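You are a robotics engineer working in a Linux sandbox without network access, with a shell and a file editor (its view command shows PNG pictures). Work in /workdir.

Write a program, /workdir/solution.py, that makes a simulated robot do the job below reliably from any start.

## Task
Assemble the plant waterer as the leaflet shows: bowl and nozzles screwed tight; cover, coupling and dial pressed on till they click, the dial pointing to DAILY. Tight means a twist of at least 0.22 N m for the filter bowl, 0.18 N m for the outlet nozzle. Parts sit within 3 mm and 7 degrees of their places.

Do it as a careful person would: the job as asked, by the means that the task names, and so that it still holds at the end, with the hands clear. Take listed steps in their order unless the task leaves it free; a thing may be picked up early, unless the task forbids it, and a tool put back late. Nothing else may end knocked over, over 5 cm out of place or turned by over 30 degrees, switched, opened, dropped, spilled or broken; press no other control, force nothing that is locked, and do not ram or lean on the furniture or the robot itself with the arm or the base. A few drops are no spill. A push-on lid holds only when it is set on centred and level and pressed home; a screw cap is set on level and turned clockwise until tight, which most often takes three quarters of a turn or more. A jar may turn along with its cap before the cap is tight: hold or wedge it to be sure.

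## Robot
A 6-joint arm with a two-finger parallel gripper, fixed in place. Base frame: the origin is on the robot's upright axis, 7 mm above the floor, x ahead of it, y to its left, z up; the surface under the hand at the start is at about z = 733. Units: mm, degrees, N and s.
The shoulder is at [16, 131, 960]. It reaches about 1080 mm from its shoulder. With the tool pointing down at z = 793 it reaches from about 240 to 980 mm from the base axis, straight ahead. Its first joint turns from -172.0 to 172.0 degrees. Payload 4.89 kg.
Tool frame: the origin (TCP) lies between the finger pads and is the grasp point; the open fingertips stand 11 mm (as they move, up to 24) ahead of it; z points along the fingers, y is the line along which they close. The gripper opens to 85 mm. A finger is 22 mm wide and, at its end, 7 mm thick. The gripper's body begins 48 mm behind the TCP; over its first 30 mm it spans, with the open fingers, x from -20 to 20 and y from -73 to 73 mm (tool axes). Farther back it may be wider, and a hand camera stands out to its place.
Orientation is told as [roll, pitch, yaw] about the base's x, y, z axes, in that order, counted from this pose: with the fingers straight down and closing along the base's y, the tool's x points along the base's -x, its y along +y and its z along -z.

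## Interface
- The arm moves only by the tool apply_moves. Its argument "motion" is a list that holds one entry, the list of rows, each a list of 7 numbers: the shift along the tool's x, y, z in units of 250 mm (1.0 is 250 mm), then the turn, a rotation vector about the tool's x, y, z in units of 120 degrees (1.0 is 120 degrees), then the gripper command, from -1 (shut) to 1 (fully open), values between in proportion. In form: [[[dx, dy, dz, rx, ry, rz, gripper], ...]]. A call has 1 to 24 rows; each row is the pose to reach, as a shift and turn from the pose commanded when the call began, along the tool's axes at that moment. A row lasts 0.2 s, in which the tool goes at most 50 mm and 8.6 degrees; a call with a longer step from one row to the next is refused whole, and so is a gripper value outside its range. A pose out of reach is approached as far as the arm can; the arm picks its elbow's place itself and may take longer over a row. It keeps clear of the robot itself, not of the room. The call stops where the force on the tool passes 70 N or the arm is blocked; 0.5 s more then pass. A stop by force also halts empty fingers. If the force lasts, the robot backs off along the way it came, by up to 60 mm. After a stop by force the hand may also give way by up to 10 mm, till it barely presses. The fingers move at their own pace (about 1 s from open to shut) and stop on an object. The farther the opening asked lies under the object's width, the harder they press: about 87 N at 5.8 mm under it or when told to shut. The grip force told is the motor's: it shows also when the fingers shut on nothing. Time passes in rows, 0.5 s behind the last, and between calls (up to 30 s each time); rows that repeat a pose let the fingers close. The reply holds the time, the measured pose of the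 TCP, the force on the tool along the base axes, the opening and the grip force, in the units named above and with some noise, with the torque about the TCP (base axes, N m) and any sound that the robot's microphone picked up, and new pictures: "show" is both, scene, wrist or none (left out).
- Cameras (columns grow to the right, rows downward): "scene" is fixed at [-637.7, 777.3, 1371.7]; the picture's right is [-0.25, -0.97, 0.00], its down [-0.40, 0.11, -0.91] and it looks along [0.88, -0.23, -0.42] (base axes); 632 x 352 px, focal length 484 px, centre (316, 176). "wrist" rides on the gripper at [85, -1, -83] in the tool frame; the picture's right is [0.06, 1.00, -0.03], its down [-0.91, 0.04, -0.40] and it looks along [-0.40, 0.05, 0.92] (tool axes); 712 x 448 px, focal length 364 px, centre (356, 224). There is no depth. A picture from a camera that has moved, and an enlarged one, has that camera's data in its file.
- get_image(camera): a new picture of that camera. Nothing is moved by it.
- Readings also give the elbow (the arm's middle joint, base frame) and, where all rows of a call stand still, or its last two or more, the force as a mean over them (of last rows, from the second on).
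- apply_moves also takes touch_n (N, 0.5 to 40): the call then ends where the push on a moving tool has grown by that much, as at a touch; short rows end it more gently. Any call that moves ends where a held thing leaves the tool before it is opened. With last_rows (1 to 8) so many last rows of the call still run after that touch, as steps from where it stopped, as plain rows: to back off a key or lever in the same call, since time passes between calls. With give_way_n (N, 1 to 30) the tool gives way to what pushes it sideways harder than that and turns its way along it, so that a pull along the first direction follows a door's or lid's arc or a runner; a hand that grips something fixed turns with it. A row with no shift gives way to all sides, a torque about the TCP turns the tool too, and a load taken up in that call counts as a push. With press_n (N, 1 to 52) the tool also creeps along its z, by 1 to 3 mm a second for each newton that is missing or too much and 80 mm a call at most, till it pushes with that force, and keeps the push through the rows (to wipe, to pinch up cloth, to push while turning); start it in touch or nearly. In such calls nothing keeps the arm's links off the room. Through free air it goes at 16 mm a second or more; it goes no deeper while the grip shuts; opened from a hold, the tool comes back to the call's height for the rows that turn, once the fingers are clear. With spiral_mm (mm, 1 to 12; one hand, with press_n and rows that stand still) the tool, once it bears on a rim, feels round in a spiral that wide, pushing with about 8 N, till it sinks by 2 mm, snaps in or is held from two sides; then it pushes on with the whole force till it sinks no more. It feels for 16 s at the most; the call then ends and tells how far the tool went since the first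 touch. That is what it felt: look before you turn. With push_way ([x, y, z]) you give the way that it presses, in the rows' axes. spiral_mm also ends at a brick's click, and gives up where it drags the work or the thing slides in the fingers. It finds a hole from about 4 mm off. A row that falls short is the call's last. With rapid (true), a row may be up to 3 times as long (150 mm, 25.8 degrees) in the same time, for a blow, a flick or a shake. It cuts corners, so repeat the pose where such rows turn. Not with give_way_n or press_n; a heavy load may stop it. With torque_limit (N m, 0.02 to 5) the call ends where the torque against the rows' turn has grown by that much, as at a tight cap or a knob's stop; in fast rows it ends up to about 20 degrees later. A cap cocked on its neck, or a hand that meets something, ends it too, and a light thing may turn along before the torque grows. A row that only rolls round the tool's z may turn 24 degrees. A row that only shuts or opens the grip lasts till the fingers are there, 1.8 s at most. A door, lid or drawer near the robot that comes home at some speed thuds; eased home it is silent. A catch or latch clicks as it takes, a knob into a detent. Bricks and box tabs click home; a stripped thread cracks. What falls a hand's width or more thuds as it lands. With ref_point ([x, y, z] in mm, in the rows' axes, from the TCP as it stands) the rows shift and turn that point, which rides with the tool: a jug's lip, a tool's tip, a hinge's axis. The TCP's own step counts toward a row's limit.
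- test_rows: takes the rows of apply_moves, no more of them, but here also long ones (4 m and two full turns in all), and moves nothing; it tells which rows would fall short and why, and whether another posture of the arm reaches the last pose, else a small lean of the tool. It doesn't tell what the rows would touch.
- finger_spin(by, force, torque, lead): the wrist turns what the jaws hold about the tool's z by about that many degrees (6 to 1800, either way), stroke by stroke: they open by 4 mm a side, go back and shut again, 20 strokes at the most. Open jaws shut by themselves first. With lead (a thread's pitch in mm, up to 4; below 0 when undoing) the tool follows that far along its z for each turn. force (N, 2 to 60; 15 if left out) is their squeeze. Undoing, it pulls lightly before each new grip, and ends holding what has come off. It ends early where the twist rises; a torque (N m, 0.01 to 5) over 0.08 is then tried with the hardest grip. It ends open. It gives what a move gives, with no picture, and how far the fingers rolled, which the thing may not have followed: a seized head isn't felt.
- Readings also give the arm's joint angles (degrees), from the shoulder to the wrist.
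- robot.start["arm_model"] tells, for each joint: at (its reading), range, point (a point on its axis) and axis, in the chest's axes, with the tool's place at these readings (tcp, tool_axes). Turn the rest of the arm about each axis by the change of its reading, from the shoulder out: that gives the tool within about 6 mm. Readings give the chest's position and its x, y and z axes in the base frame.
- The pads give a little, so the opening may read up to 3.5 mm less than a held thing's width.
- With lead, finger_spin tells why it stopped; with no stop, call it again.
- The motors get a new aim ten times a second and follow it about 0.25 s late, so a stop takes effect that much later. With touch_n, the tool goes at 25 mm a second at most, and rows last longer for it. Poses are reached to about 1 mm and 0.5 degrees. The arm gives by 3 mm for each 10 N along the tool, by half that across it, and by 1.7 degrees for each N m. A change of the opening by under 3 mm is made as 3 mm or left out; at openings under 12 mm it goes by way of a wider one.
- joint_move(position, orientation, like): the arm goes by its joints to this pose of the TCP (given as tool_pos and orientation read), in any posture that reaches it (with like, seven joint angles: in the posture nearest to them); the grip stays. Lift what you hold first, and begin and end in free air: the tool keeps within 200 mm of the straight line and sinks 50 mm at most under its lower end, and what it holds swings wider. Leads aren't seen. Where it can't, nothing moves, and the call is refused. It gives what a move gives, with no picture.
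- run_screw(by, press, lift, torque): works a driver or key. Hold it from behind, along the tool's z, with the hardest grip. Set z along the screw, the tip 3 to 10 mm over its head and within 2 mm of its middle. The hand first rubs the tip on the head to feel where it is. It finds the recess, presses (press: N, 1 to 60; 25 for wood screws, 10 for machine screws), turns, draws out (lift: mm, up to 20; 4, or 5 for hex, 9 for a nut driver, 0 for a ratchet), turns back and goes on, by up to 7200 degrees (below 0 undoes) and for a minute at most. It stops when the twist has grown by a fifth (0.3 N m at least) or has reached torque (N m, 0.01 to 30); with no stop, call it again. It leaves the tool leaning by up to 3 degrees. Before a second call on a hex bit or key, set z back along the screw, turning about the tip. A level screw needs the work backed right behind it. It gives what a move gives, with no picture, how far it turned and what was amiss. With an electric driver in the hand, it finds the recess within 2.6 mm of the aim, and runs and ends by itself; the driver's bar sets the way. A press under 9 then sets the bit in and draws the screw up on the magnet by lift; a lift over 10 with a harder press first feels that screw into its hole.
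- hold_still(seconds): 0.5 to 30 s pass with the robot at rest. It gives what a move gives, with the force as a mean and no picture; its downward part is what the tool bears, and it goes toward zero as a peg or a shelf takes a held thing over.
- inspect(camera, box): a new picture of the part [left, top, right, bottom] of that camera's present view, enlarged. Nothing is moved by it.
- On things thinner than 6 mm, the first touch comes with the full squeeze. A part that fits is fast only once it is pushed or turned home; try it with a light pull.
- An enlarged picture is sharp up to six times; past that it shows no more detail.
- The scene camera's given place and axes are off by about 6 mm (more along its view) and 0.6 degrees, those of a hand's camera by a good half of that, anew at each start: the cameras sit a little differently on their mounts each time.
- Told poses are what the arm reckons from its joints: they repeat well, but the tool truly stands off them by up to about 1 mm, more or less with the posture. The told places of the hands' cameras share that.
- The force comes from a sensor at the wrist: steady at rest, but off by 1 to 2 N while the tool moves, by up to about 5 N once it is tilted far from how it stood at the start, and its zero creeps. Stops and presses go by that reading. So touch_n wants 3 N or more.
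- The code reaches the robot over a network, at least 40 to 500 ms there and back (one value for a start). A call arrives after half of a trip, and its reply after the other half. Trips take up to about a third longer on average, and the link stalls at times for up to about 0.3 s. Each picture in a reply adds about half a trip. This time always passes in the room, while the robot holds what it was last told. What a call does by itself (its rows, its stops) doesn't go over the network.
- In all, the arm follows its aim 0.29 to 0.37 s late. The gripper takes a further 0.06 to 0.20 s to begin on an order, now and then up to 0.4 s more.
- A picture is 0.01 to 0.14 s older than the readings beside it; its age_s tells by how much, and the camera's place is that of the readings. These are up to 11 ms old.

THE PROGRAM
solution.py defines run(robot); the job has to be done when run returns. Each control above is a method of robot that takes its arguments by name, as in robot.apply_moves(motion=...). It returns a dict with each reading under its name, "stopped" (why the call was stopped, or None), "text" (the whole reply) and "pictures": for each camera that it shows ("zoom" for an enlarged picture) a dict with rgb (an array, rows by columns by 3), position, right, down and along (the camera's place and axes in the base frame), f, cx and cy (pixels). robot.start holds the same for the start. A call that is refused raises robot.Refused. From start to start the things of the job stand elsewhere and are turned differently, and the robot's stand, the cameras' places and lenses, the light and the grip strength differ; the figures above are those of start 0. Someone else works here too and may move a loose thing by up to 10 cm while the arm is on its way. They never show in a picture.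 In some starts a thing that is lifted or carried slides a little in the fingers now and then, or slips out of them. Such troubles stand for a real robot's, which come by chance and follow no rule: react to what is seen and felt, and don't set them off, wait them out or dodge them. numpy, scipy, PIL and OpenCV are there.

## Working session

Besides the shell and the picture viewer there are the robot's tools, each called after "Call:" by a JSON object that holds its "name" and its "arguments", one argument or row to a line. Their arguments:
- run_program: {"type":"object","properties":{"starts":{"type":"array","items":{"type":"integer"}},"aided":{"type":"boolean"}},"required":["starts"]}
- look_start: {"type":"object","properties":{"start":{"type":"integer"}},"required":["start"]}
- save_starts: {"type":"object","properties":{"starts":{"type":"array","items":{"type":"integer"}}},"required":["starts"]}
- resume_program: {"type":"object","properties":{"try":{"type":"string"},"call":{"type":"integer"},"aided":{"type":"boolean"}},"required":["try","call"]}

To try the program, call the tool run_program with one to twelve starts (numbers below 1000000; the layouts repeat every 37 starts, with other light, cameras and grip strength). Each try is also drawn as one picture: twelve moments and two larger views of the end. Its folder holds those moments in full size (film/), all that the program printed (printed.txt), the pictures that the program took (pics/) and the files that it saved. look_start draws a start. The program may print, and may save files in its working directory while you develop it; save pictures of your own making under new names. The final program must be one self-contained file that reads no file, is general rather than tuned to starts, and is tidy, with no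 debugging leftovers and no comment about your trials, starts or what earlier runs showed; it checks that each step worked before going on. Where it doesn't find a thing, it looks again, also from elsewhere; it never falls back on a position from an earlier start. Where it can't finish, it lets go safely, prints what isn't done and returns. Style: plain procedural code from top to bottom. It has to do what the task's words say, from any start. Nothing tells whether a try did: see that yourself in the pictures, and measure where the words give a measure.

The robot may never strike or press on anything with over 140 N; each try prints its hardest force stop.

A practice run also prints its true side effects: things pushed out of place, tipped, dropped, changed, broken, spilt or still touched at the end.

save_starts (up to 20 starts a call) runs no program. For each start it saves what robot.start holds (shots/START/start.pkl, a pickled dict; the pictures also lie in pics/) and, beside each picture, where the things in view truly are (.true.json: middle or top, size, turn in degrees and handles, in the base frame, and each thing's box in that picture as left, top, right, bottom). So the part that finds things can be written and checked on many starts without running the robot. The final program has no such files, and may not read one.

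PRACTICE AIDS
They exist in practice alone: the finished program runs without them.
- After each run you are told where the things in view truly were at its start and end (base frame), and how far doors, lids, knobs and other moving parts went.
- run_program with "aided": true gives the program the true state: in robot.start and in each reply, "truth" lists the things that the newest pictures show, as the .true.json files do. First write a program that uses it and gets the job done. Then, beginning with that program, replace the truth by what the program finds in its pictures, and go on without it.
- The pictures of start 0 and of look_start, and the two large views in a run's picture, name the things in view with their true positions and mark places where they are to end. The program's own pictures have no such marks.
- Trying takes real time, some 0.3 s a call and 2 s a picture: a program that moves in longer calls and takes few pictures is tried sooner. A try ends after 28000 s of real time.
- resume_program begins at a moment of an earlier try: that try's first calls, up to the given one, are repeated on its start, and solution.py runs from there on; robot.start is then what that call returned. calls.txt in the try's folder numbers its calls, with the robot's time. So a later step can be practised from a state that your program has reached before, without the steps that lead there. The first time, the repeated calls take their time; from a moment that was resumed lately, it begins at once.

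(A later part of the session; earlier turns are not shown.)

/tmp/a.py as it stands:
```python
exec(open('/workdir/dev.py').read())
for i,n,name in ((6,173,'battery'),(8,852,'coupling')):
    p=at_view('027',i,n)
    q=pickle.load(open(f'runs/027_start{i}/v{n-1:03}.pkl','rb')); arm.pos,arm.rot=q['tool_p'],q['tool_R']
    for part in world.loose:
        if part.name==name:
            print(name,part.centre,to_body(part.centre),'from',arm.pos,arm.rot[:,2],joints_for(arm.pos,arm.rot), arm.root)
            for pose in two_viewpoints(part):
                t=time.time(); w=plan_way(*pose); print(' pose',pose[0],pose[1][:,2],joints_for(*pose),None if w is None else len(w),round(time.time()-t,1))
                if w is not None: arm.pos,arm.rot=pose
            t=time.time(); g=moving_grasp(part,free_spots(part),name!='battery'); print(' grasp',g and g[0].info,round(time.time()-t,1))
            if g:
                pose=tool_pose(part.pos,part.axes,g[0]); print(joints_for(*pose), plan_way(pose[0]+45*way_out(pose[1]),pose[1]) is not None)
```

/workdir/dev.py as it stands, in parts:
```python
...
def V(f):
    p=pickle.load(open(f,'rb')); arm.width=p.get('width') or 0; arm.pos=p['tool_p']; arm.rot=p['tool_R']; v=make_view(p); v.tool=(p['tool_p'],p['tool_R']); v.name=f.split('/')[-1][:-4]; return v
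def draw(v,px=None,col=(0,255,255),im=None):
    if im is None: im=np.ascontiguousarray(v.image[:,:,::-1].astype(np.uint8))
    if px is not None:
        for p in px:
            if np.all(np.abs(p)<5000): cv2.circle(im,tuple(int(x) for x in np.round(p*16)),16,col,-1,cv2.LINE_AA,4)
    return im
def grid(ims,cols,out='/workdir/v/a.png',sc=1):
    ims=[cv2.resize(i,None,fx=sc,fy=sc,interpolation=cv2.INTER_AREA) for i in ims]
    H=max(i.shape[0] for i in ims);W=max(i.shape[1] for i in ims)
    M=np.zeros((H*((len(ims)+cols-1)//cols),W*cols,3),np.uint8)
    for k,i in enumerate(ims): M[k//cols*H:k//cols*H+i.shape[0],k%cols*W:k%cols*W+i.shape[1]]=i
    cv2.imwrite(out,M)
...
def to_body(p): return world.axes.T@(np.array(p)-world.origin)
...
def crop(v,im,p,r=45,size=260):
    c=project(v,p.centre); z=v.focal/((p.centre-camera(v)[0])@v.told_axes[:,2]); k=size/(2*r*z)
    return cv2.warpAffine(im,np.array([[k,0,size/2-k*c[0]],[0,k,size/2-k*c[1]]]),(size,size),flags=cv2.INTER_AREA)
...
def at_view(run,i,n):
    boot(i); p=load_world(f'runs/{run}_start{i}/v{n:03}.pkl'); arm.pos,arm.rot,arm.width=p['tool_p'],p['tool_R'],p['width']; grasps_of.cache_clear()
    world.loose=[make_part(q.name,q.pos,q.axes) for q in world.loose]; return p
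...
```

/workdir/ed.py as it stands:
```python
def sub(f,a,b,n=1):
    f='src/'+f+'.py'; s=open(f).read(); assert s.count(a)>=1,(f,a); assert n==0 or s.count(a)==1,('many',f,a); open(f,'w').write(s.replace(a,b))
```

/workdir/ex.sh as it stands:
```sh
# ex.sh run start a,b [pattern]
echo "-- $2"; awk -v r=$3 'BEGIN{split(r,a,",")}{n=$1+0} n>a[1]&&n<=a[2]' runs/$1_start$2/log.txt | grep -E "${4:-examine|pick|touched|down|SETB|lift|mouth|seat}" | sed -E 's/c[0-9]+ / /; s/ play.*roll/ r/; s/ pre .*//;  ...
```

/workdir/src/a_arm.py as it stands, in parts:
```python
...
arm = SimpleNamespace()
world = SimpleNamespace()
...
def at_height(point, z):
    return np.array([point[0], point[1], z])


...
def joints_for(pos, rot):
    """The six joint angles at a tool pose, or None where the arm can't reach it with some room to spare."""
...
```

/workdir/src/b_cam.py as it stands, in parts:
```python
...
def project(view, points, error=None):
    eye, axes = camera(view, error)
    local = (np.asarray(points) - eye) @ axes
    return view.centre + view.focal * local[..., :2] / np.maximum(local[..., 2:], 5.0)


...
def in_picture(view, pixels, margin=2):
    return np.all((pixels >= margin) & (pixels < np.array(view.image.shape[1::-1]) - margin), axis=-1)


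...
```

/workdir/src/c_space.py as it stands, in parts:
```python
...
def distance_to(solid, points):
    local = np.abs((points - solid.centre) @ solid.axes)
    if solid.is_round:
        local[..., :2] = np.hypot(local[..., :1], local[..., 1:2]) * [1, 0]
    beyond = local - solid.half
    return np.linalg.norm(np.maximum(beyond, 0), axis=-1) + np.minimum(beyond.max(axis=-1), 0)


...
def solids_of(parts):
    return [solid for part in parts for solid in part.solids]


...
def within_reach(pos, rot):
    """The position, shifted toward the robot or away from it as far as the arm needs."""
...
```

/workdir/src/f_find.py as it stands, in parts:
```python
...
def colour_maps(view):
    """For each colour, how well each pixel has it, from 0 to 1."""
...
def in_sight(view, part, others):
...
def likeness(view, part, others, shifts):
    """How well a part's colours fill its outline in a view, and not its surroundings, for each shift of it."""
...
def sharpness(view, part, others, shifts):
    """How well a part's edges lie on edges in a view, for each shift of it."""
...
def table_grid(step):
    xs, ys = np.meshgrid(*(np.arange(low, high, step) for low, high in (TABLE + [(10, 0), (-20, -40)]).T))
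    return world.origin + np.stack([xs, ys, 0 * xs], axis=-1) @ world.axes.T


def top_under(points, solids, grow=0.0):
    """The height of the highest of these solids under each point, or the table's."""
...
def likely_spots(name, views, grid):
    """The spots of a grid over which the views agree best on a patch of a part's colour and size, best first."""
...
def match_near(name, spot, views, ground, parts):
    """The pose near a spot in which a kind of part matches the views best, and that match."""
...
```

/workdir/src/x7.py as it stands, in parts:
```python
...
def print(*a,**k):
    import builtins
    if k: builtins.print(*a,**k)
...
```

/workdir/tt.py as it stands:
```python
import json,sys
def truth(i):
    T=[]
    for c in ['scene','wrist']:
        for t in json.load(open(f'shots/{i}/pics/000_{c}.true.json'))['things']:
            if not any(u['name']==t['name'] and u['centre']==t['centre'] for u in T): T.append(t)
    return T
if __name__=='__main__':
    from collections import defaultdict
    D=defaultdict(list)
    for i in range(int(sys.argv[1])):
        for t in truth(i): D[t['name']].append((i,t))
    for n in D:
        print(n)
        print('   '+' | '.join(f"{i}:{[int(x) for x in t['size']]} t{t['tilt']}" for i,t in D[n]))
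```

```bash
cd /workdir && grep -n "within_reach" src/*.py; cat src/f_find.py
```

```text
src/c_space.py:135:def within_reach(pos, rot):
src/c_space.py:173:        high = [(within_reach(at_height(p, z), r), r) for p, r in (start, *detour, end)]
src/c_space.py:191:    move(within_reach(at_height(arm.pos, max(arm.pos[2], ROUGH_TABLE_Z + 220)), arm.rot))
src/d_body.py:75:    move(within_reach(pos, rot), rot)


# ---------------------------------------------------------------- finding the parts

def silhouette(view, solid, grow=0.0):
    return cv2.convexHull(project(view, corners(solid, grow)).astype(np.float32))[:, 0]


def paint(canvas, outline, value):
    cv2.fillConvexPoly(canvas, np.round(8 * np.clip(outline, -3e4, 3e4)).astype(np.int32), value, shift=3)


def covered(view, solids, grow=0.0):
    """Which pixels show one of these solids."""
    canvas = np.zeros(view.image.shape[:2], np.uint8)
    for solid in solids:
        if (solid.centre - view.told_eye) @ view.told_axes[:, 2] > 0:
            paint(canvas, silhouette(view, solid, grow), 1)
    return canvas > 0


def against_table(view):
    """The logarithm of each pixel's colour over that of the bare table near it."""
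    tones = np.log(cv2.GaussianBlur(view.image, (0, 0), 0.7) + 10)
    rows, columns = np.indices(tones.shape[:2])
    spots = (on_level(view, np.stack([columns, rows], axis=-1), world.table) - world.origin) @ world.axes
    bare = np.all((spots[..., :2] > TABLE[0]) & (spots[..., :2] < TABLE[1] - (0, 260)), axis=-1)
    bare &= ~covered(view, view.fingers + world.body, 5)
    if bare.mean() > 0.15:
        world.table_tone = np.median(tones[bare], axis=0)
    tones = tones - world.table_tone
    bare = (np.ptp(tones, axis=2) < 0.16) & (np.abs(tones[..., 1] + 0.05) < 0.35) & ~covered(view, view.fingers, 1)
    weight = bare.astype(np.float32)
    return tones - cv2.blur(tones * weight[..., None], (91, 91)) / (cv2.blur(weight, (91, 91))[..., None] + 0.02)


def ramp(x, low, high):
    return np.clip((x - low) / (high - low), 0, 1).astype(np.float32)


def colour_maps(view):
    """For each colour, how well each pixel has it, from 0 to 1."""
    if not hasattr(view, "maps"):
        tones = against_table(view)
        red, green, blue = np.moveaxis(tones, 2, 0)
        tint = red - (green + blue) / 2 + 0.866j * (green - blue)
        strength, hue, light = np.abs(tint), np.angle(tint, deg=True), tones.max(axis=2)
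        view.maps = {name: ramp(np.abs(wrapped(hue - middle)), spread + 12, spread) * ramp(strength, weak, strong)
                     for name, middle, spread, weak, strong in (
                         ("blue", -147, 22, 0.2, 0.55), ("slate", -140, 25, 0.04, 0.13), ("red", 3, 19, 0.35, 0.9),
                         ("orange", 29, 14, 0.4, 1.1), ("yellow", 54, 10, 0.3, 0.7), ("wood", 36, 18, 0.15, 0.35))}
        view.maps["black"] = ramp(light, -0.45, -0.9) * ramp(strength, 0.45, 0.25)
        view.maps["white"] = ramp(light, 0.05, 0.45) * ramp(strength, 0.35, 0.2)
        view.maps["grey"] = ramp(strength, 0.4, 0.2) * ramp(np.abs(light) + 2 * strength, 0, 0.3) - view.maps["black"]
    return view.maps


def in_sight(view, part, others):
    eye = camera(view)[0]
    size = max(part.kind.radius, part.kind.height / 2)
    depth = (part.centre - eye) @ view.told_axes[:, 2]
    return (depth > 80 and in_picture(view, project(view, part.centre), 0.7 * size * view.focal / depth)
            and not crossed(view.fingers, part.centre[None], eye, 60 * size / depth)[0]
            and not crossed(others, part.centre[None] + 4 * UP, eye, -1)[0])


def likeness(view, part, others, shifts):
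    """How well a part's colours fill its outline in a view, and not its surroundings, for each shift of it."""
    eye = camera(view)[0]
    depth = (part.centre - eye) @ view.told_axes[:, 2]
    shapes = [(silhouette(view, solid), solid.colour)
              for solid in sorted(part.solids, key=lambda solid: -distance_to(solid, eye))
              if not crossed(others, solid.centre[None] + 4 * UP, eye, -1)[0]]
    for *spot, radius in part.kind.holes:
        middle = part.pos + world.scale * part.axes @ spot
        if (eye - middle) @ part.axes[:, 2] * (1 if spot[2] else -1) > 0:
            rim = circle(middle, radius * world.scale, 12, part.axes)[:, :3]
            shapes.append((project(view, rim), "gap" if part.name == "seal" else "black"))
    if part.name == "dial" and (eye - part.centre) @ part.axes[:, 2] > 0:
        arrow = circle(2 * part.centre - part.pos, 4.5, 12, part.axes)[:, :3]
        shapes.append((project(view, arrow), "white"))
    if not shapes:
        return np.zeros(len(shifts))
    band = int(np.clip(4 * view.focal / depth, 3, 8))
    points = np.vstack([outline for outline, _ in shapes])
    corner = np.floor(points.min(axis=0)) - band - 2
    canvas = np.zeros((points.max(axis=0) - corner + band + 4).astype(int)[::-1], np.uint8)
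    names = ["gap"] + [colour for _, colour in shapes]
    for outline, colour in shapes:
        paint(canvas, outline - corner, names.index(colour))
    around = cv2.distanceTransform((canvas == 0).astype(np.uint8), cv2.DIST_L2, 3)
    around = (around > 0) & (around < band + 0.5)
    moves = project(view, part.centre + shifts) - project(view, part.centre)
    pad = int(np.abs(moves).max()) + 1
    size = np.array(canvas.shape[::-1]) + 2 * pad
    areas = {colour: canvas == names.index(colour) for colour in set(names) - {"gap", None}}
    total, match = sum(area.sum() for area in areas.values()) + 1, np.zeros((2 * pad + 1, 2 * pad + 1), np.float32)
    for colour, area in areas.items():
        pattern = (area - around * area.sum() / around.sum()) / total
        patch = cv2.getRectSubPix(colour_maps(view)[colour], size, corner - pad + (size - 1) / 2)
        match += cv2.matchTemplate(patch, pattern.astype(np.float32), cv2.TM_CCORR)
    return sample(match, (moves + pad)[None])[0]


def grain_map(view):
    """The direction of the edges at each pixel, as a vector at twice their angle that is short where they are weak."""
    if not hasattr(view, "grain"):
        tones = cv2.GaussianBlur(np.log(view.image + 25), (0, 0), 0.7)
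        dy, dx = np.gradient(tones, axis=(0, 1))
        xx, yy, xy = (cv2.GaussianBlur(np.sum(product, axis=2), (0, 0), 0.6) for product in (dx * dx, dy * dy, dx * dy))
        view.grain = np.dstack([xx - yy, 2 * xy]) / (xx + yy + cv2.blur(xx + yy, (9, 9)) + 0.002)[..., None]
    return view.grain


def sharpness(view, part, others, shifts):
    """How well a part's edges lie on edges in a view, for each shift of it."""
    eye = camera(view)[0]
    edges, seen = part_edges(part.name, part.axes.T @ (eye - part.pos) / world.scale)
    edges = moved_edges(edges[seen], part.pos, part.axes, world.scale)
    edges = edges[~crossed(others, edges[:, :3], eye, -0.5)]
    if not len(edges):
        return np.zeros(len(shifts))
    pixels, normals = edge_pixels(view, edges)
    nx, ny = normals.T
    moves = project(view, part.centre + shifts) - project(view, part.centre)
    grain = sample(grain_map(view), moves[:, None] + pixels)
    return np.sum(grain * np.column_stack([nx * nx - ny * ny, 2 * nx * ny]), axis=(1, 2)) / (len(edges) + 5)


def best_shift(part, views, others, reach):
    """The part, shifted by up to reach to where it matches the views best, and that match.

    Over a long reach the colours alone count, over a short one the edges too.
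    """
    steps = np.linspace(-reach, reach, 15)
    shifts = ball_grid(steps, steps, (0,))[:, :3]
    views = [view for view in views if in_sight(view, part, others)]
    match = sum((likeness(view, part, others, shifts) for view in views), np.zeros(len(shifts)))
    if reach < 10:
        match = match / 2 + sum(sharpness(view, part, others, shifts) for view in views)
    return make_part(part.name, part.pos + shifts[match.argmax()], part.axes), match.max() / (len(views) + 0.15)


def best_of(tries, count):
    return sorted(tries, key=lambda one: -one[1])[:count]


def lowest_point(part):
    return min(solid.centre[2] - solid.half[2] * abs(solid.axes[2, 2])
               - np.linalg.norm(solid.half[:2] * solid.axes[2, :2], 1 + solid.is_round) for solid in part.solids)


def resting(name, spot, axes):
    """A part with its centre over a spot and its lowest point at the spot's height."""
    part = make_part(name, np.zeros(3), axes)
    return make_part(name, spot - at_height(part.centre, lowest_point(part)), axes)


def ways_to_rest(name):
    on_side, over = turn((0, 1, 0), 90), turn((0, 1, 0), 180)
    if name == "rack":
        return [turn(UP, yaw) for yaw in range(0, 360, 10)]
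    if name == "cover":
        return [turn(UP, yaw) @ axes for yaw in range(0, 180, 15) for axes in (np.eye(3), on_side)]
    if name == "seal":
        return [np.eye(3)] + [turn(level(yaw), tilt) for yaw in range(0, 360, 30) for tilt in (18, 38, 64, 90)]
    return [np.eye(3)] + [over] * (name not in ("nozzle", "screen")) + [turn(UP, yaw) @ on_side for yaw in range(0, 360, 20)]


def table_grid(step):
    xs, ys = np.meshgrid(*(np.arange(low, high, step) for low, high in (TABLE + [(10, 0), (-20, -40)]).T))
    return world.origin + np.stack([xs, ys, 0 * xs], axis=-1) @ world.axes.T


def top_under(points, solids, grow=0.0):
    """The height of the highest of these solids under each point, or the table's."""
    top = np.full(points.shape[:-1], world.table)
    for solid in solids:
        over = distance_to(solid, points * (1, 1, 0) + solid.centre * UP) < grow
        top[over] = np.maximum(top[over], corners(solid)[:, 2].max())
    return top


def likely_spots(name, views, grid):
    """The spots of a grid over which the views agree best on a patch of a part's colour and size, best first."""
    kind = KINDS[name]
    points = grid + UP * min(kind.height / 2 + 6, 22, kind.height)
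    size = max(kind.radius, kind.radius / 2 + kind.height / 4) * world.scale
    total, seen = np.zeros(grid.shape[:2], np.float32), np.full(grid.shape[:2], 0.5, np.float32)
    for view in views:
        colours = sum(colour_maps(view)[colour] for colour in set(kind.colours) - {None, "grey"})
        width = 2 * size * view.focal / (view.told_eye[2] - world.table)
        patches = cv2.blur(colours, (int(width) | 1,) * 2) - 1.3 * cv2.blur(colours, (int(2.2 * width) | 1,) * 2)
        pixels = project(view, points)
        free = in_picture(view, pixels) * sample(1 - covered(view, view.fingers, 1).astype(np.float32), pixels)
        total += free * sample(np.maximum(patches, 0), pixels)
        seen += free
    total = cv2.blur(total / seen, (3, 3))
    for _ in range(25):
        spot = grid[np.unravel_index(total.argmax(), total.shape)]
        total[np.linalg.norm((grid - spot)[..., :2], axis=-1) < size + 8] = 0
        yield spot


def match_near(name, spot, views, ground, parts):
    """The pose near a spot in which a kind of part matches the views best, and that match."""
    near = [solid for solid in ground + solids_of(parts) if distance_to(solid, spot) < 70]
    levels = {world.table}
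    if name != "rack":
        levels |= {float(top_under(spot[None], [solid], 12)[0]) for solid in ground if solid.colour}
    tries = [best_shift(resting(name, at_height(spot, z), axes), views, near, 14 + KINDS[name].radius / 3)
             for z in sorted(levels) for axes in ways_to_rest(name)]
    guesses = [part for part, match in best_of(tries, 18) if match > 0.05]
    guesses += [part for part in world.loose if part.name == name and np.linalg.norm((part.centre - spot)[:2]) < 1]
    tries = [best_shift(part, views, near, 6) for part in guesses]
    if not tries:
        return None, 0.0
    tries = [best_shift(make_part(name, *nudged(part, np.array([0, 0, 0, 0, 0, yaw]))), views, near, 3)
             for part, _ in best_of(tries, 2) for yaw in (-10, -5, 0, 5, 10)]
    return best_of([(part, match * (not overlaps(part, parts))) for part, match in tries], 1)[0]


def overlaps(part, others):
    return any(min(distance_to(solid, a.centre) for solid in b.solids) < 0.6 * min(a.kind.radius, 13)
               for other in others if {part.name, other.name} != {"seal", "screen"}
               for a, b in ((part, other), (other, part)))


def recognise(names, views):
    """The rack and as many of the named parts as the views show. Large things are looked for first."""
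    grid, ground, racks, parts = table_grid(4), world.body, [], []
    for name in sorted({"rack", *names}, key=lambda name: (-KINDS[name].radius * KINDS[name].height ** 0.8, name)):
        wanted, found = max(1, names.count(name)), []
        spots = [rack.pos + world.scale * rack.axes @ spot for rack in racks for spot in RACK_PLACES.get(name, ())]
        spots += [part.centre for part in world.loose if part.name == name]
        for spot in chain(spots, likely_spots(name, views, grid)):
            part, match = match_near(name, spot, views, ground, parts + world.fitted)
            if part: part.match=match #DEV
            enough = 0.52 if top_under(spot[None], world.scenery)[0] > world.table else 0.36
            if match > enough and not overlaps(part, [other for other, better in found if better > match]):
                found = [one for one in found if not overlaps(part, one[:1])] + [(part, match)]
            if sum(match > 0.56 for _, match in found) >= wanted:
                break
        found = [part for part, _ in best_of(found, wanted)]
        if name == "rack":
            racks = [fit_part(rack, views, (4, 4, 0.1, 0.1, 0.1, 3), (6, 4, 2), ground)[0] for rack in found]
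            ground = ground + solids_of(racks)
            grid[..., 2] = top_under(grid, [solid for solid in ground if solid.colour])
        else:
            parts += found
    return racks + parts


def leaflet_block(xs, fronts):
    """The leaflet, which leans back from the longest straight stretch of the fronts, and which fronts are its own."""
    lines = [y + slope * xs for y in range(170, 400, 2) for slope in np.linspace(-0.25, 0.25, 51)]
    on_line = max((np.abs(fronts - ys) < 5 for ys in lines), key=np.sum)
    on_line &= np.abs(xs - np.median(xs[on_line])) < 290
    if on_line.sum() < 30:
        return [], np.zeros(len(xs), bool)
    slope, y = np.polyfit(xs[on_line], fronts[on_line], 1)
    left, right = xs[on_line][[0, -1]]
    log('leaflet',on_line.sum(),round(left),round(right),round(y),round(slope,3)) #DEV
    axes = world.axes @ turn(UP, np.degrees(slope)) @ turn((1, 0, 0), -LEAFLET_LEAN)
    solid = block(world.origin + world.axes @ (0, y + 3, 0), axes, (left - 10, right + 10), (0, 200), (0, 380))
    return [solid], (xs > left) & (xs < right) & (fronts > y + slope * xs - 25)


def find_scenery(views):
    """Blocks for the walls and for what stands before the back one, from the first mark that no part explains."""
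    grid = table_grid(5)
    known, rough = world.body + solids_of(world.loose + world.fitted), np.full(grid.shape[:2], 9.0)
    for view in views:
        contrast = cv2.morphologyEx(cv2.GaussianBlur(np.log(view.image + 10), (0, 0), 1.2), cv2.MORPH_GRADIENT,
                                    np.ones((9, 9))).max(axis=2)
        contrast[covered(view, view.fingers, 3) | covered(view, known, 8)] = 9
        pixels = project(view, grid)
        rough = np.where(in_picture(view, pixels), np.minimum(rough, sample(contrast, pixels)), rough)
    xs, ys = np.moveaxis((grid - world.origin) @ world.axes, 2, 0)[:2]
    marks = (rough > 0.24) & (ys > 150) & (top_under(grid, known, 26) == world.table)
    marks &= (rough < 8) | (top_under(grid, known, 70) == world.table)
    _, labels, stats, _ = cv2.connectedComponentsWithStats(marks.astype(np.uint8))
    fronts = np.where(marks & (stats[labels, 4] > 30), ys, TABLE[1, 1] - 40).min(axis=0)
    leaflet, own = leaflet_block(xs[0], fronts)
    world.fronts=fronts #DEV
    fronts = grey_opening(np.where(own, TABLE[1, 1] - 40, fronts), 9) // 10 * 10
    cuts = [0, *np.flatnonzero(np.diff(fronts)) + 1, len(fronts)]
    boxes = [((xs[0, a] - 5, xs[0, b - 1] + 5), (fronts[a] + back, TABLE[1, 1]), (0, height))
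             for a, b in zip(cuts, cuts[1:]) for back, height in ((0, 150), (90, 230), (150, 310))]
    boxes += [((TABLE[1, 0] - nearer, 900), (-900, 900), (low, 400)) for nearer, low in ((0, 0), (15, 170), (35, 230))]
    boxes += [((-900, 900), (TABLE[1, 1] - 20, 900), (0, 1500))]
    return leaflet + [block(world.origin, world.axes, *box) for box in boxes]


def survey_poses():
    """Tool poses from which the camera sees the whole table; they differ from survey to survey."""
    facing, solids, poses = heading(world.axes[:, 1]), obstacles(), []
    offset = 40 * level(137 * world.surveys) * (world.surveys > 0)
    columns = (-390, -170, 60, 290, 500)
    for row, y in enumerate((190, -50, -290)):
        for x in columns[::(-1) ** row]:
            point = world.origin + world.axes @ (x, y, 0) + offset
            rays = [slanted(facing, 18), *(slanted(heading(point - arm.root), slant) for slant in (25, 32, 40, 8, 0, -10))]
            options = [viewpoint(point, ray, 410, facing) for ray in rays]
            poses += [pose for pose in options if min(room_at(*pose, 85, solids)) > 10][:1]
    return poses


def survey():
    """Looks the whole table over and finds the parts that are not fitted yet."""
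    set_opening(85)
    poses, views = survey_poses(), []
    world.surveys += 1
    for pose in poses:
        if plan_way(*pose):
            travel(*pose)
            views.append(take_view())
    world.loose = recognise([step.name for step in steps_left()], views)
    world.scenery = find_scenery(views)
```

```bash
cd /workdir && sed -n 60,154p src/d_body.py && python - <<'E'
from ed import sub
sub('c_space','''def within_reach(pos, rot):
    """The position, shifted toward the robot or away from it as far as the arm needs."""
    for share in sorted(np.linspace(-0.6, 0.3, 46), key=abs):
        shifted = pos + share * (at_height(arm.root, pos[2]) - pos)
        if joints_for(shifted, rot) is not None:
            return shifted
    return pos
''','''def within_reach(pos, rot, start):
    """The position, shifted toward the robot or away from it as far as the arm needs to get there from start."""
    for checks, share in product((8, 1), sorted(np.linspace(-0.6, 0.3, 46), key=abs)):
        shifted = pos + share * (at_height(arm.root, pos[2]) - pos)
        if all(joints_for(spot, rot) is not None for spot in np.linspace(shifted, start, checks, endpoint=False)):
            return shifted
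    return pos
''')
sub('c_space','within_reach(at_height(p, z), r)','within_reach(at_height(p, z), r, p)')
sub('c_space','ROUGH_TABLE_Z + 220)), arm.rot))','ROUGH_TABLE_Z + 220)), arm.rot, arm.pos))')
sub('d_body','within_reach(pos, rot)','within_reach(pos, rot, arm.pos)')
E
sed -i "s/if part.name==name:/if part.name==name and part.centre[1]<300:/" /tmp/a.py; OMP_NUM_THREADS=1 python /tmp/a.py
```

```text
    count, labels, stats, _ = cv2.connectedComponentsWithStats(mask.astype(np.uint8))
    best = (None, 0.0, 0.0)
    for label in np.flatnonzero(stats[1:, 4] > 300) + 1:
        middle, (a, b), angle = cv2.minAreaRect(spots[labels == label][:, :2].astype(np.float32))
        if max(a, b) > max(best[2], 1.8 * min(a, b)) and 45 < min(a, b) < 125:
            best = (at_height(middle, ROUGH_TABLE_Z + 38), angle + 90 * (a < b), max(a, b))
    return best


def look_from_above(point, ray):
    """A view from as high as the arm gets, for use while the table's things are not known."""
    for distance in (430, 400, 370, 340):
        pos, rot = viewpoint(point, ray, distance)
        if joints_for(pos, rot) is not None:
            break
    move(within_reach(pos, rot), rot)
    return take_view()


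def find_body():
    """The body's origin, heading and scale, roughly, and the view that shows it."""
    under = at_height(arm.pos, ROUGH_TABLE_Z + 38)
    hints = sorted((green_bar(make_view(p)) for p in arm.robot.start["pictures"].values()), key=lambda bar: -bar[2])
    places = [bar[0] for bar in hints if bar[2]] + [under] + [turn(UP, a) @ under for a in (-25, 25, -50, 50)]
    for place in places:
        for _ in range(3):
            view = look_from_above(place, slanted(heading(place), 12))
            place, yaw, length = green_bar(view)
            if place is None:
                break
            if not 380 < length < 520:
                continue
            fits = []
            for way in (yaw, yaw + 180):
                scale = length / (BODY_X[1] - BODY_X[0])
                origin = place - scale * (np.mean(BODY_X) * level(way) + 37 * UP)
                fits.append(fit_edges(rough_body_outline, [*origin, way, scale, *[0] * 6],
                                      [8, 8, 10, 2, 0.03, *[0.003] * 6], [view], (8, 6, 4, 2)))
            numbers, share = max(fits, key=lambda fit: fit[1])
            if share > 0.65:
                return numbers, view
    raise Setback("the waterer's body is not to be seen")


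def measure_body():
    """Measures the body and the error of the camera's mount together, from all round."""
    numbers, first = find_body()
    doubt = np.array([8, 8, 10, 2, 0.03, 3, 3, 5, 0.3, 0.3, 0.3])
    along, middle = numbers[3], numbers[:3] + 40 * UP + 65 * level(numbers[3])
    facing = min((along + 90, along - 90), key=lambda yaw: abs(wrapped(yaw - heading(middle))))
    wide = [first, look_from_above(middle, slanted(facing + 50, 25))]
    numbers, _ = fit_edges(rough_body_outline, numbers, doubt * ([1] * 5 + [0.01] * 6), wide, (6, 4, 2))
    pads = []
    for opening in (14, 41):
        set_opening(opening)
        pads.append(take_view(arm.pos + 5 * arm.rot[:, 2], 45 + opening / 2))
        pads[-1].pads = moved_edges(pad_edges(arm.width), arm.pos, arm.rot)
    set_opening(85)
    close, upright = [], []
    for x, yaw, lean in ((15, 0, 15), (15, 0, 0), (15, 0, -25), (15, 55, 0), (15, 120, 0), (15, 75, -25),
                         (15, -55, 0), (15, -120, 0), (15, -75, -25), (-95, -70, 0), (-95, 70, 0),
                         (188, 40, 0), (188, -40, 0)):
        point = numbers[:3] + numbers[4] * (x * level(numbers[3]) + 52 * UP)
        pos, rot = viewpoint(point, slanted(facing + yaw, 18.3 - lean), 215, facing + yaw)
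        if joints_for(pos, rot) is None:
            continue
        move(pos, rot)
        close.append(take_view(point, 115))
        upright += close[-1:] * (lean == 0)
        numbers, _ = fit_edges(rough_body_outline, numbers, doubt, wide + close, (6, 3, 1.5))
    numbers, _ = fit_edges(body_outline, numbers, doubt, close + pads, (1.2, 0.8, 0.5))
    numbers, share = fit_edges(body_outline, numbers, doubt * ([1] * 5 + [0.001] * 6), upright, (0.6, 0.5))
    if share < 0.6:
        raise Setback("the waterer's body could not be measured")
    arm.eye_error = numbers[5:]
    hand_shape.cache_clear()
    place_body(numbers[:3], numbers[3], numbers[4])


def place_body(origin, yaw, scale):
    axes = turn(UP, yaw)
    world.origin, world.axes, world.scale, world.table = origin, axes, scale, origin[2]
    world.body = [
        block(origin, axes, (-170, 310), (-50, 50), (0, 12), scale, "wood"),
        block(origin, axes, BODY_X, (-35, 35), (12, 38), scale, "green"),
        block(origin, axes, (-31, 31), (-19, 19), (38, 56), scale),
        block(origin, axes, (-27.5, 27.5), (-15.5, 15.5), (56, 70), scale),
        post(origin, axes, INLET_X, 12, (38, 43), scale), post(origin, axes, INLET_X, 7.5, (43, 65), scale),
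        post(origin, axes, FILTER_X, 15.5, (38, 50), scale), post(origin, axes, FILTER_X, 9, (50, 61), scale),
        post(origin, axes, DIAL_X, 9, (38, 40), scale), post(origin, axes, DIAL_X, 4, (40, 50), scale),
        *(post(origin, axes, x, 8.5, (38, 52), scale) for x in OUTLETS)]


def on_body(x, y, z):
    return world.origin + world.scale * world.axes @ [x, y, z]
battery [259.04 272.11 755.99] [  89.5  -248.65    6.73] from [ 509.   -32.5 1057.5] [-0.23 -0.22 -0.95] [-13.1    0.58 101.21  91.45 105.3  -54.74] [ 60.1   0.  960.2]
 pose [271.13 279.67 864.39] [ 0.01  0.01 -1.  ] [ 30.26  -7.86 142.61 135.43  89.71 -23.57] 3 0.1
 pose [261.59 277.17 865.18] [-0.15  0.02 -0.99] [  27.24   -6.96  139.48  125.21   85.2  -146.9 ] 3 0.0
 grasp lean105 hold14 w13 play4 c3.4+0.0+0.0 roll0 0.7
[ 40.45  13.06 137.88 140.13 100.46 -43.56] True
coupling [304.03 238.22 752.51] [ 151.05 -313.72   13.62] from [ 523.3   39.6 1048.3] [-0.08 -0.22 -0.97] [ -5.02  -0.82 104.78 100.13 102.86 -48.99] [ 59.8  -0.2 960. ]
 pose [314.63 244.55 859.23] [ 0.01  0.01 -1.  ] [ 21.34  -6.55 142.59 136.71  89.71 -22.97] 3 0.1
 pose [307.66 240.17 859.86] [-0.15  0.04 -0.99] [  17.59   -5.76  139.5   126.42   85.22 -147.02] 3 0.0
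 grasp lean40 hold16 w27 play4 c4.3+0.0+0.0 roll-0 0.7
[ 16.92  30.17 116.67  97.04  84.71   4.46] True
```

```bash
cd /workdir && P="examine|pick|touched|down|SETB|lift|mouth|NOTE|survey"; sh ex.sh 027 8 300,400 "$P" 110; sh ex.sh 027 5 450,550 "$P" 110; sh ex.sh 027 7 250,360 "$P" 110; sh ex.sh 027 11 480,530 "$P" 110
```

```text
-- 8
307 survey 11 of 11
311 blue m0.66 sh0.87 [0.6 -0.3 -1.2] z -0.7 tilt 75
312 pick lean60 hold7 w14 r0
313 down [0.7 -0.0 0.2]
317 blue m0.81 sh0.88 [-0.5 0.1 -0.3] z -0.1 tilt 0
318 pick lean0 hold5 w14 r0
326 red m0.83 sh0.86 [-0.3 -0.7 -0.1] z -0.1 tilt 0
327 pick lean0 hold5 w14 r-0
327 NOTE drop red at [-67 -3 131]
327 arm was stopped on its way: left the tool (made)
346 survey 9 of 10
346 red is not to be seen
365 survey 9 of 10
365 red is not to be seen
384 survey 9 of 10
384 red is not to be seen
384 NOTE FAILED red
388 yellow m0.82 sh0.88 [-0.5 -0.7 -0.4] z -0.4 tilt 0
389 pick lean0 hold5 w14 r0
389 NOTE drop yellow at [65 -93 86]
389 arm was stopped on its way: left the tool (made)
-- 5
452 survey 10 of 9
456 yellow m0.63 sh0.93 [0.1 0.5 -0.6] z -0.2 tilt 74
457 pick lean60 hold8 w15 r0
458 down [0.1 -0.5 0.3]
462 yellow m0.82 sh0.87 [0.0 0.1 0.1] z 0.3 tilt 0
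463 pick lean0 hold5 w15 r0
471 white m0.78 sh0.84 [0.3 -0.4 0.5] z 0.5 tilt 0
472 pick lean0 hold5 w15 r-0
472 NOTE drop white at [-64 92 88]
472 arm was stopped on its way: left the tool (made)
495 survey 8 of 8
495 white is not to be seen
518 survey 8 of 8
518 white is not to be seen
541 survey 10 of 8
545 bowl is not where it was
545 NOTE FAILED white
549 nozzle m0.73 sh0.96 [0.6 -0.2 0.7] z 0.7 tilt 90
550 pick lean90 hold20 w25 r-0
550 NOTE drop nozzle at [-44 -52 133]
550 arm was stopped on its way: left the tool (made)
-- 7
251 survey 10 of 10
255 red m0.70 sh0.93 [-0.4 -0.7 -0.4] z -0.4 tilt 90
256 pick lean60 hold5 w14 r0
256 NOTE drop red at [-77 28 129]
256 arm was stopped on its way: left the tool (made)
275 survey 10 of 10
279 red m0.71 sh0.91 [-0.8 -1.3 0.2] z 0.2 tilt 90
283 yellow m0.61 sh0.94 [-0.1 -1.0 -1.0] z -0.4 tilt 76
284 pick lean75 hold7 w14 r0
285 down [-0.0 0.6 -0.2]
289 red m0.70 sh0.90 [-0.1 -0.1 -0.4] z -0.2 tilt 90
289 fingers can't get at the red
308 survey 10 of 10
312 red m0.68 sh0.85 [-0.9 -1.0 0.0] z 0.0 tilt 90
312 fingers can't get at the red
312 NOTE FAILED red
316 yellow m0.77 sh0.88 [-0.3 -0.5 -0.4] z -0.4 tilt 90
317 pick lean60 hold5 w14 r-0
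317 NOTE drop yellow at [380 -150 40]
317 arm was stopped on its way: left the tool (made)
336 survey 10 of 9
340 yellow m0.63 sh0.98 [-0.1 -0.6 -1.0] z -0.6 tilt 75
341 pick lean60 hold7 w14 r0
342 down [0.7 0.3 0.5]
346 yellow m0.82 sh0.90 [0.2 -0.1 -0.4] z 0.1 tilt 0
347 pick lean0 hold5 w14 r0
355 white m0.83 sh0.87 [-0.4 -0.6 0.4] z 0.4 tilt 0
356 pick lean0 hold5 w14 r-0
-- 11
482 survey 5 of 6
486 nozzle m0.70 sh0.83 [-0.2 -0.6 -0.2] z -0.2 tilt 0
487 pick lean0 hold16 w24 r0
488 nozzle was stopped over its place
488 NOTE FAILED nozzle
489 down [-0.2 -0.1 -0.4]
493 nozzle m0.71 sh0.81 [-0.2 0.3 0.2] z -0.2 tilt 0
494 pick lean0 hold16 w24 r0
502 nozzle m0.48 sh0.89 [-0.0 -0.7 0.1] z 0.1 tilt 90
503 pick lean120 hold7 w24 r20
503 NOTE drop nozzle at [49 137 159]
503 arm was stopped on its way: left the tool (made)
524 survey 4 of 5
524 red is not to be seen
```

```bash
cd /workdir && cat > /tmp/b.py <<'E'
exec(open('/workdir/dev.py').read())
ims=[]
for i,n,xy in ((8,346,(221,576)),(5,495,(580,627)),(7,308,(607,733))):
    p=at_view('027',i,n); pt=np.array([*xy,world.table+7]); print(i,to_body(pt))
    vs=[V(f'runs/027_start{i}/v{k:03}.pkl') for k in range(n-14,n+1)]
    vs=[v for v in vs if in_picture(v,project(v,pt),10)]
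    print(len(vs))
    row=[crop(v,draw(v),SimpleNamespace(centre=pt),60,200) for v in vs][:6]
    ims+=row+[np.zeros((200,200,3),np.uint8)]*(6-len(row))
grid(ims,6)
E
python /tmp/b.py
```

```text
8 [-143.08 -128.03    7.  ]
7
5 [-9.96 83.93  7.  ]
11
7 [-35.37 273.88   7.  ]
10
```

View /workdir/v/a.png

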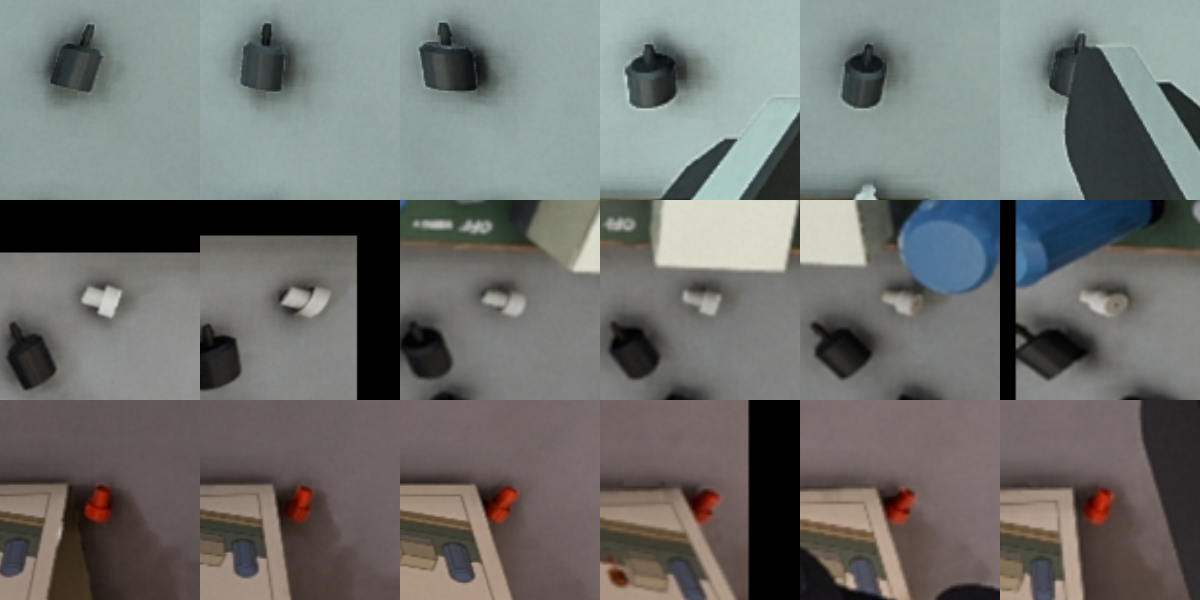

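```bash
cd /workdir && cat > /tmp/b.py <<'E'
exec(open('/workdir/dev.py').read())
p=at_view('027',5,496); print([(q.name,to_body(q.centre).round()) for q in world.loose], getattr(world,'skipped',None))
p=at_view('027',8,347); print([(q.name,to_body(q.centre).round()) for q in world.loose], getattr(world,'skipped',None))
vs=[V(f'runs/027_start8/v{k:03}.pkl') for k in (333,338,339,340,343,344)]
grid([draw(v) for v in vs],2,sc=.85)
E
python /tmp/b.py
```

```text
[('rack', array([-286.,   68.,   12.])), ('coupling', array([-217.,  185.,   14.])), ('nozzle', array([-140.,  177.,   12.])), ('nozzle', array([-14., 171.,  12.])), ('nozzle', array([ 31., 114.,  12.])), ('nozzle', array([243.,  61.,  12.])), ('battery', array([-284., -178.,    7.])), ('dial', array([150., 105.,   9.])), ('white dripper', array([259.,   0.,  49.]))] ['bowl', 'screen', 'battery']
[('rack', array([-234.,  100.,   13.])), ('coupling', array([108., -84.,  14.])), ('nozzle', array([ 322., -132.,   12.])), ('nozzle', array([-125., -154.,   12.])), ('nozzle', array([ 0., 79., 12.])), ('nozzle', array([314., -38.,  12.])), ('dial', array([232., 210.,   8.])), ('white dripper', array([-118.,  -53.,   10.])), ('yellow dripper', array([  41., -110.,   10.])), ('red dripper', array([150.,  -0.,  47.]))] None
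```

View /workdir/v/a.png

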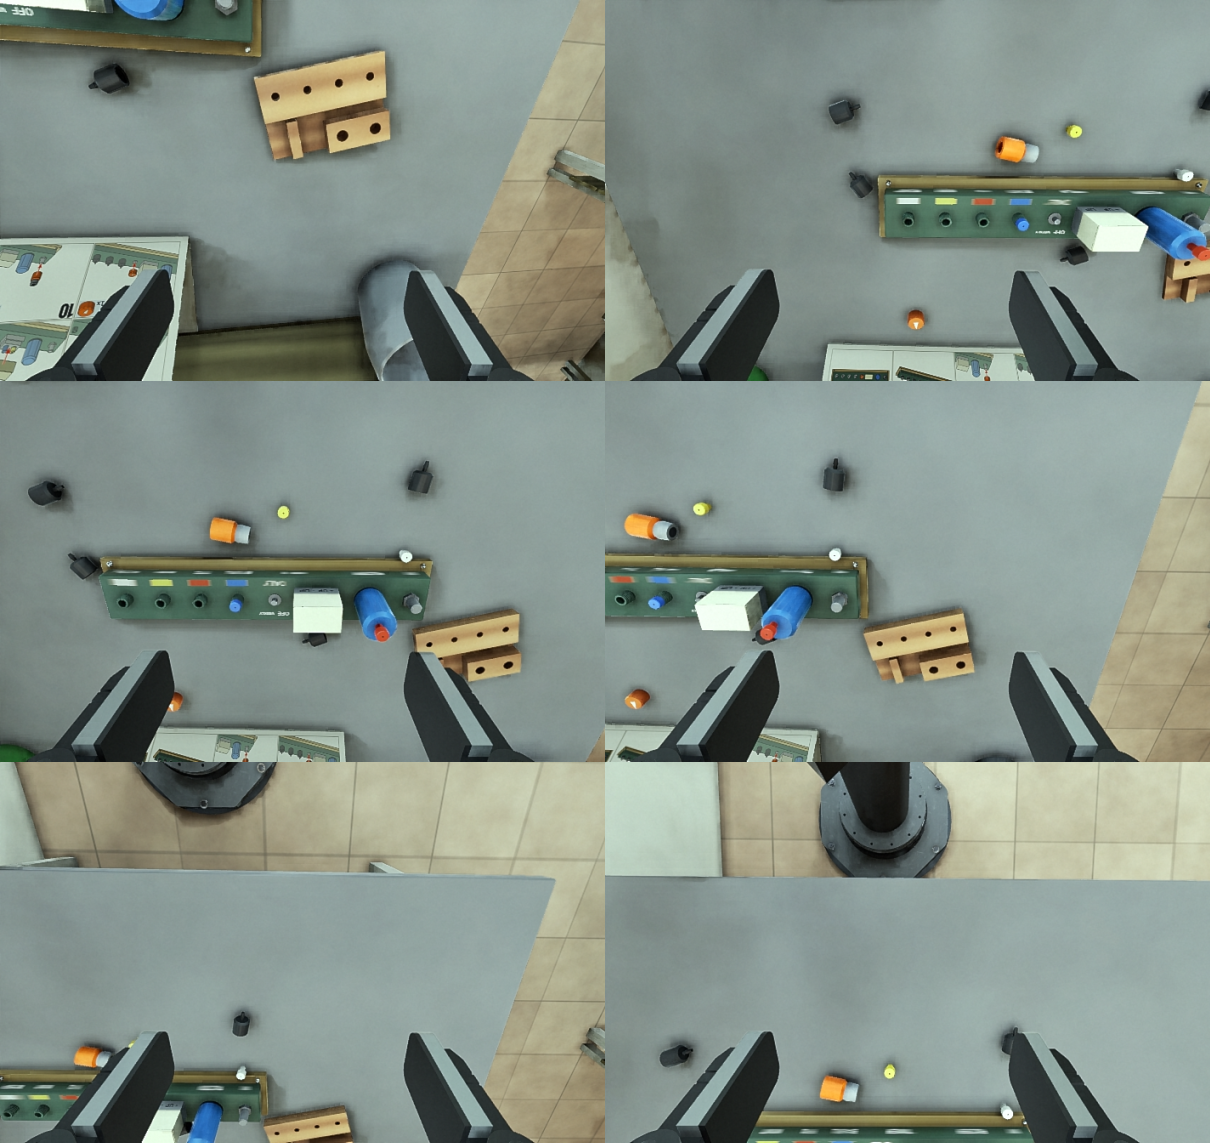

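```bash
cd /workdir && grep -n "\.colour\b" src/[a-w]*.py | cut -c1-170; cat src/e_parts.py | head -60; cat > /tmp/b.py <<'E'
exec(open('/workdir/dev.py').read())
p=at_view('027',5,495)
vs=[V(f'runs/027_start5/v{k:03}.pkl') for k in range(481,496)]
g=table_grid(4); g[...,2]=top_under(g,[s for s in world.body if s.colour])
for k,s in enumerate(likely_spots('white dripper',vs,g)): print(k,to_body(s).round(),end=';')
part,m=match_near('white dripper',np.array([580,627,world.table]),vs,world.body,world.fitted); print(m,to_body(part.centre))
E
python /tmp/b.py
```

```text
src/f_find.py:71:    shapes = [(silhouette(view, solid), solid.colour)
src/f_find.py:210:        levels |= {float(top_under(spot[None], [solid], 12)[0]) for solid in ground if solid.colour}
src/f_find.py:248:            grid[..., 2] = top_under(grid, [solid for solid in ground if solid.colour])


# ---------------------------------------------------------------- the parts

def round_kind(outline, grip, free, bores=(0, 0)):
    """A kind of round part, in a frame at its foot with z along its axis.

    outline: radius, height and the colour up to there, from foot to top. grip: the heights between which
    the pads hold it. free: the height that the fingers stay above when it is fitted. bores: the radii of
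    the openings in its foot and top.
    """
    height = outline[-1][1]
    return SimpleNamespace(outline=np.array([point[:2] for point in outline], float), boxes=[], grip=grip, free=free,
                           colours=[point[2] for point in outline[1:]], height=height, through=min(bores),
                           radius=max(point[0] for point in outline),
                           holes=[(0, 0, z, radius) for radius, z in zip(bores, (0, height)) if radius])


def square_kind(boxes, colour, free=0, holes=()):
    """A kind of part that is made of boxes, each given by its ranges. holes: x, y, z and radius."""
    height = max(zs[1] for _, _, zs in boxes)
    return SimpleNamespace(outline=np.zeros((0, 2)), boxes=boxes, grip=(0, height), free=free, colours=[colour],
                           height=height, radius=boxes[0][1][1], holes=holes)


DRIPPER_COLOURS = ("blue", "red", "yellow", "white")
KINDS = {
    "rack": square_kind([((-80, 80), (-55, 55), (0, 6)), ((-80, 80), (-55, 0), (6, 17.5)),
                         ((-80, 5), (15, 55), (6, 26)), ((40, 54), (5, 55), (6, 18.5)),
                         ((40, 54), (16, 44), (18.5, 24.5))], "wood",
                        holes=[(x, -30, 17.5, 5) for x in (-60, -20, 20, 60)] + [(x, 35, 26, 8) for x in (-60, -15)]),
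    "seal": round_kind([(21, 0), (21, 4.3, "black"), (20.3, 5, "black")], (-4.5, 5), -12, (16.3, 16.7)),
    "screen": round_kind([(12.5, 0), *((12.5, z, "slate") for z in (5, 22.5, 27.5, 45, 50))], (0, 50), 20, (9.5, 9.5)),
    "bowl": round_kind([(21, 0), (21, 62, "blue"), (16, 68, "blue")], (0, 62), 36, (17, 0)),
    "battery": round_kind([(7, 0), (7, 33, "blue"), (7, 49, "yellow"), (2.7, 49, None), (2.7, 50.5, None)], (0, 49), 22),
    "cover": square_kind([((-30.5, 30.5), (-18.5, 18.5), (0, 37))], "white", 12),
    "nozzle": round_kind([(12.7, 0), (12.7, 22, "black"), (10, 25, "black"), (2.4, 25, None), (2.4, 31.5, "black"),
                          (3.2, 31.5, None), (2, 38, "black")], (0, 22), 4, (9, 0)),
    "dial": round_kind([(14.9, 0), (14.9, 16, "orange"), (13.55, 18, "orange")], (0, 16), 3, (4.5, 0)),
    "coupling": round_kind([(14.7, 0), (14.7, 28, "orange"), (11, 32, "orange"), (12.5, 36, "grey"),
                            (11.5, 50, "grey")], (0, 28), 5, (8, 8)),
    **{colour + " dripper": round_kind([(4.4, 0), (4.4, 12, colour), (7.5, 12, None), (7.5, 20, colour),
                                        (6.5, 21, colour)], (12, 20), 13, (0, 1.1))
       for colour in DRIPPER_COLOURS}}
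SQUASHED_SEAL = 15
RACK_PLACES = {"seal": [(47, 30, 18)], "battery": [(-60, 35, 6), (-15, 35, 6)]}


def make_part(name, pos, axes):
    """A part at a pose, with the solids that it fills."""
    kind = KINDS[name]
    solids = [block(pos, axes, *box, world.scale, kind.colours[0]) for box in kind.boxes]
    solids += [post(pos, axes, 0, (r0 + r1) / 2, (z0, z1), world.scale, colour)
               for (r0, z0), (r1, z1), colour in zip(kind.outline, kind.outline[1:], kind.colours) if z1 > z0]
    return SimpleNamespace(name=name, kind=kind, pos=pos, axes=axes, solids=solids,
                           centre=pos + axes[:, 2] * kind.height * world.scale / 2)


def nudged(part, numbers, frame=np.eye(3)):
    """A part's pose after a shift and a turn about its centre, both along the axes of a frame."""
0 [260. -29.  37.];1 [-12.  83.   0.];2 [148. 107.   0.];3 [332. 275.   0.];4 [-8. -5. 37.];5 [-88. 283.   0.];6 [16. -9. 37.];7 [312. 279.   0.];8 [ 8. 39. 12.];9 [-68. 279.   0.];10 [-132.    3.   37.];11 [ 56. -29.  37.];12 [292. 279.   0.];13 [332. 295.   0.];14 [-8. 27. 37.];15 [240. -29.  37.];16 [200. 279.   0.];17 [252. 279.   0.];18 [280. -29.  37.];19 [-28.  -5.  37.];20 [272. 279.   0.];21 [-40.  39.  12.];22 [180. 283.   0.];23 [140. 287.   0.];24 [312. 355.   0.];0.2929122956130324 [-9.96 83.93  7.3 ]
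```

```bash
cd /workdir && cat >> /tmp/b.py <<'E'
near=[s for s in world.body+solids_of(world.fitted) if distance_to(s,part.centre)<70]
print(part.axes[:,2]@world.axes)
ims=[]
for v in vs:
    if in_sight(v,part,near):
        print(v.name,likeness(v,part,near,np.zeros((1,3))),sharpness(v,part,near,np.zeros((1,3))))
        m=cv2.cvtColor((colour_maps(v)['white']*255).astype(np.uint8),cv2.COLOR_GRAY2BGR)
        ims.append(np.vstack([crop(v,draw(v),part,30,130),crop(v,m,part,30,130)]))
grid(ims,9)
print(world.table_tone)
E
python /tmp/b.py | tail -n +2
```

```text
[-0.96  0.27  0.  ]
v483 [0.61] [0.29]
v484 [0.45] [0.23]
v486 [0.2] [0.22]
v487 [0.35] [0.2]
v488 [0.31] [0.21]
v489 [0.27] [0.14]
v490 [0.23] [0.21]
v492 [0.07] [0.01]
v493 [-0.] [-0.]
v495 [0.21] [0.11]
[4.83 4.83 4.81]
```

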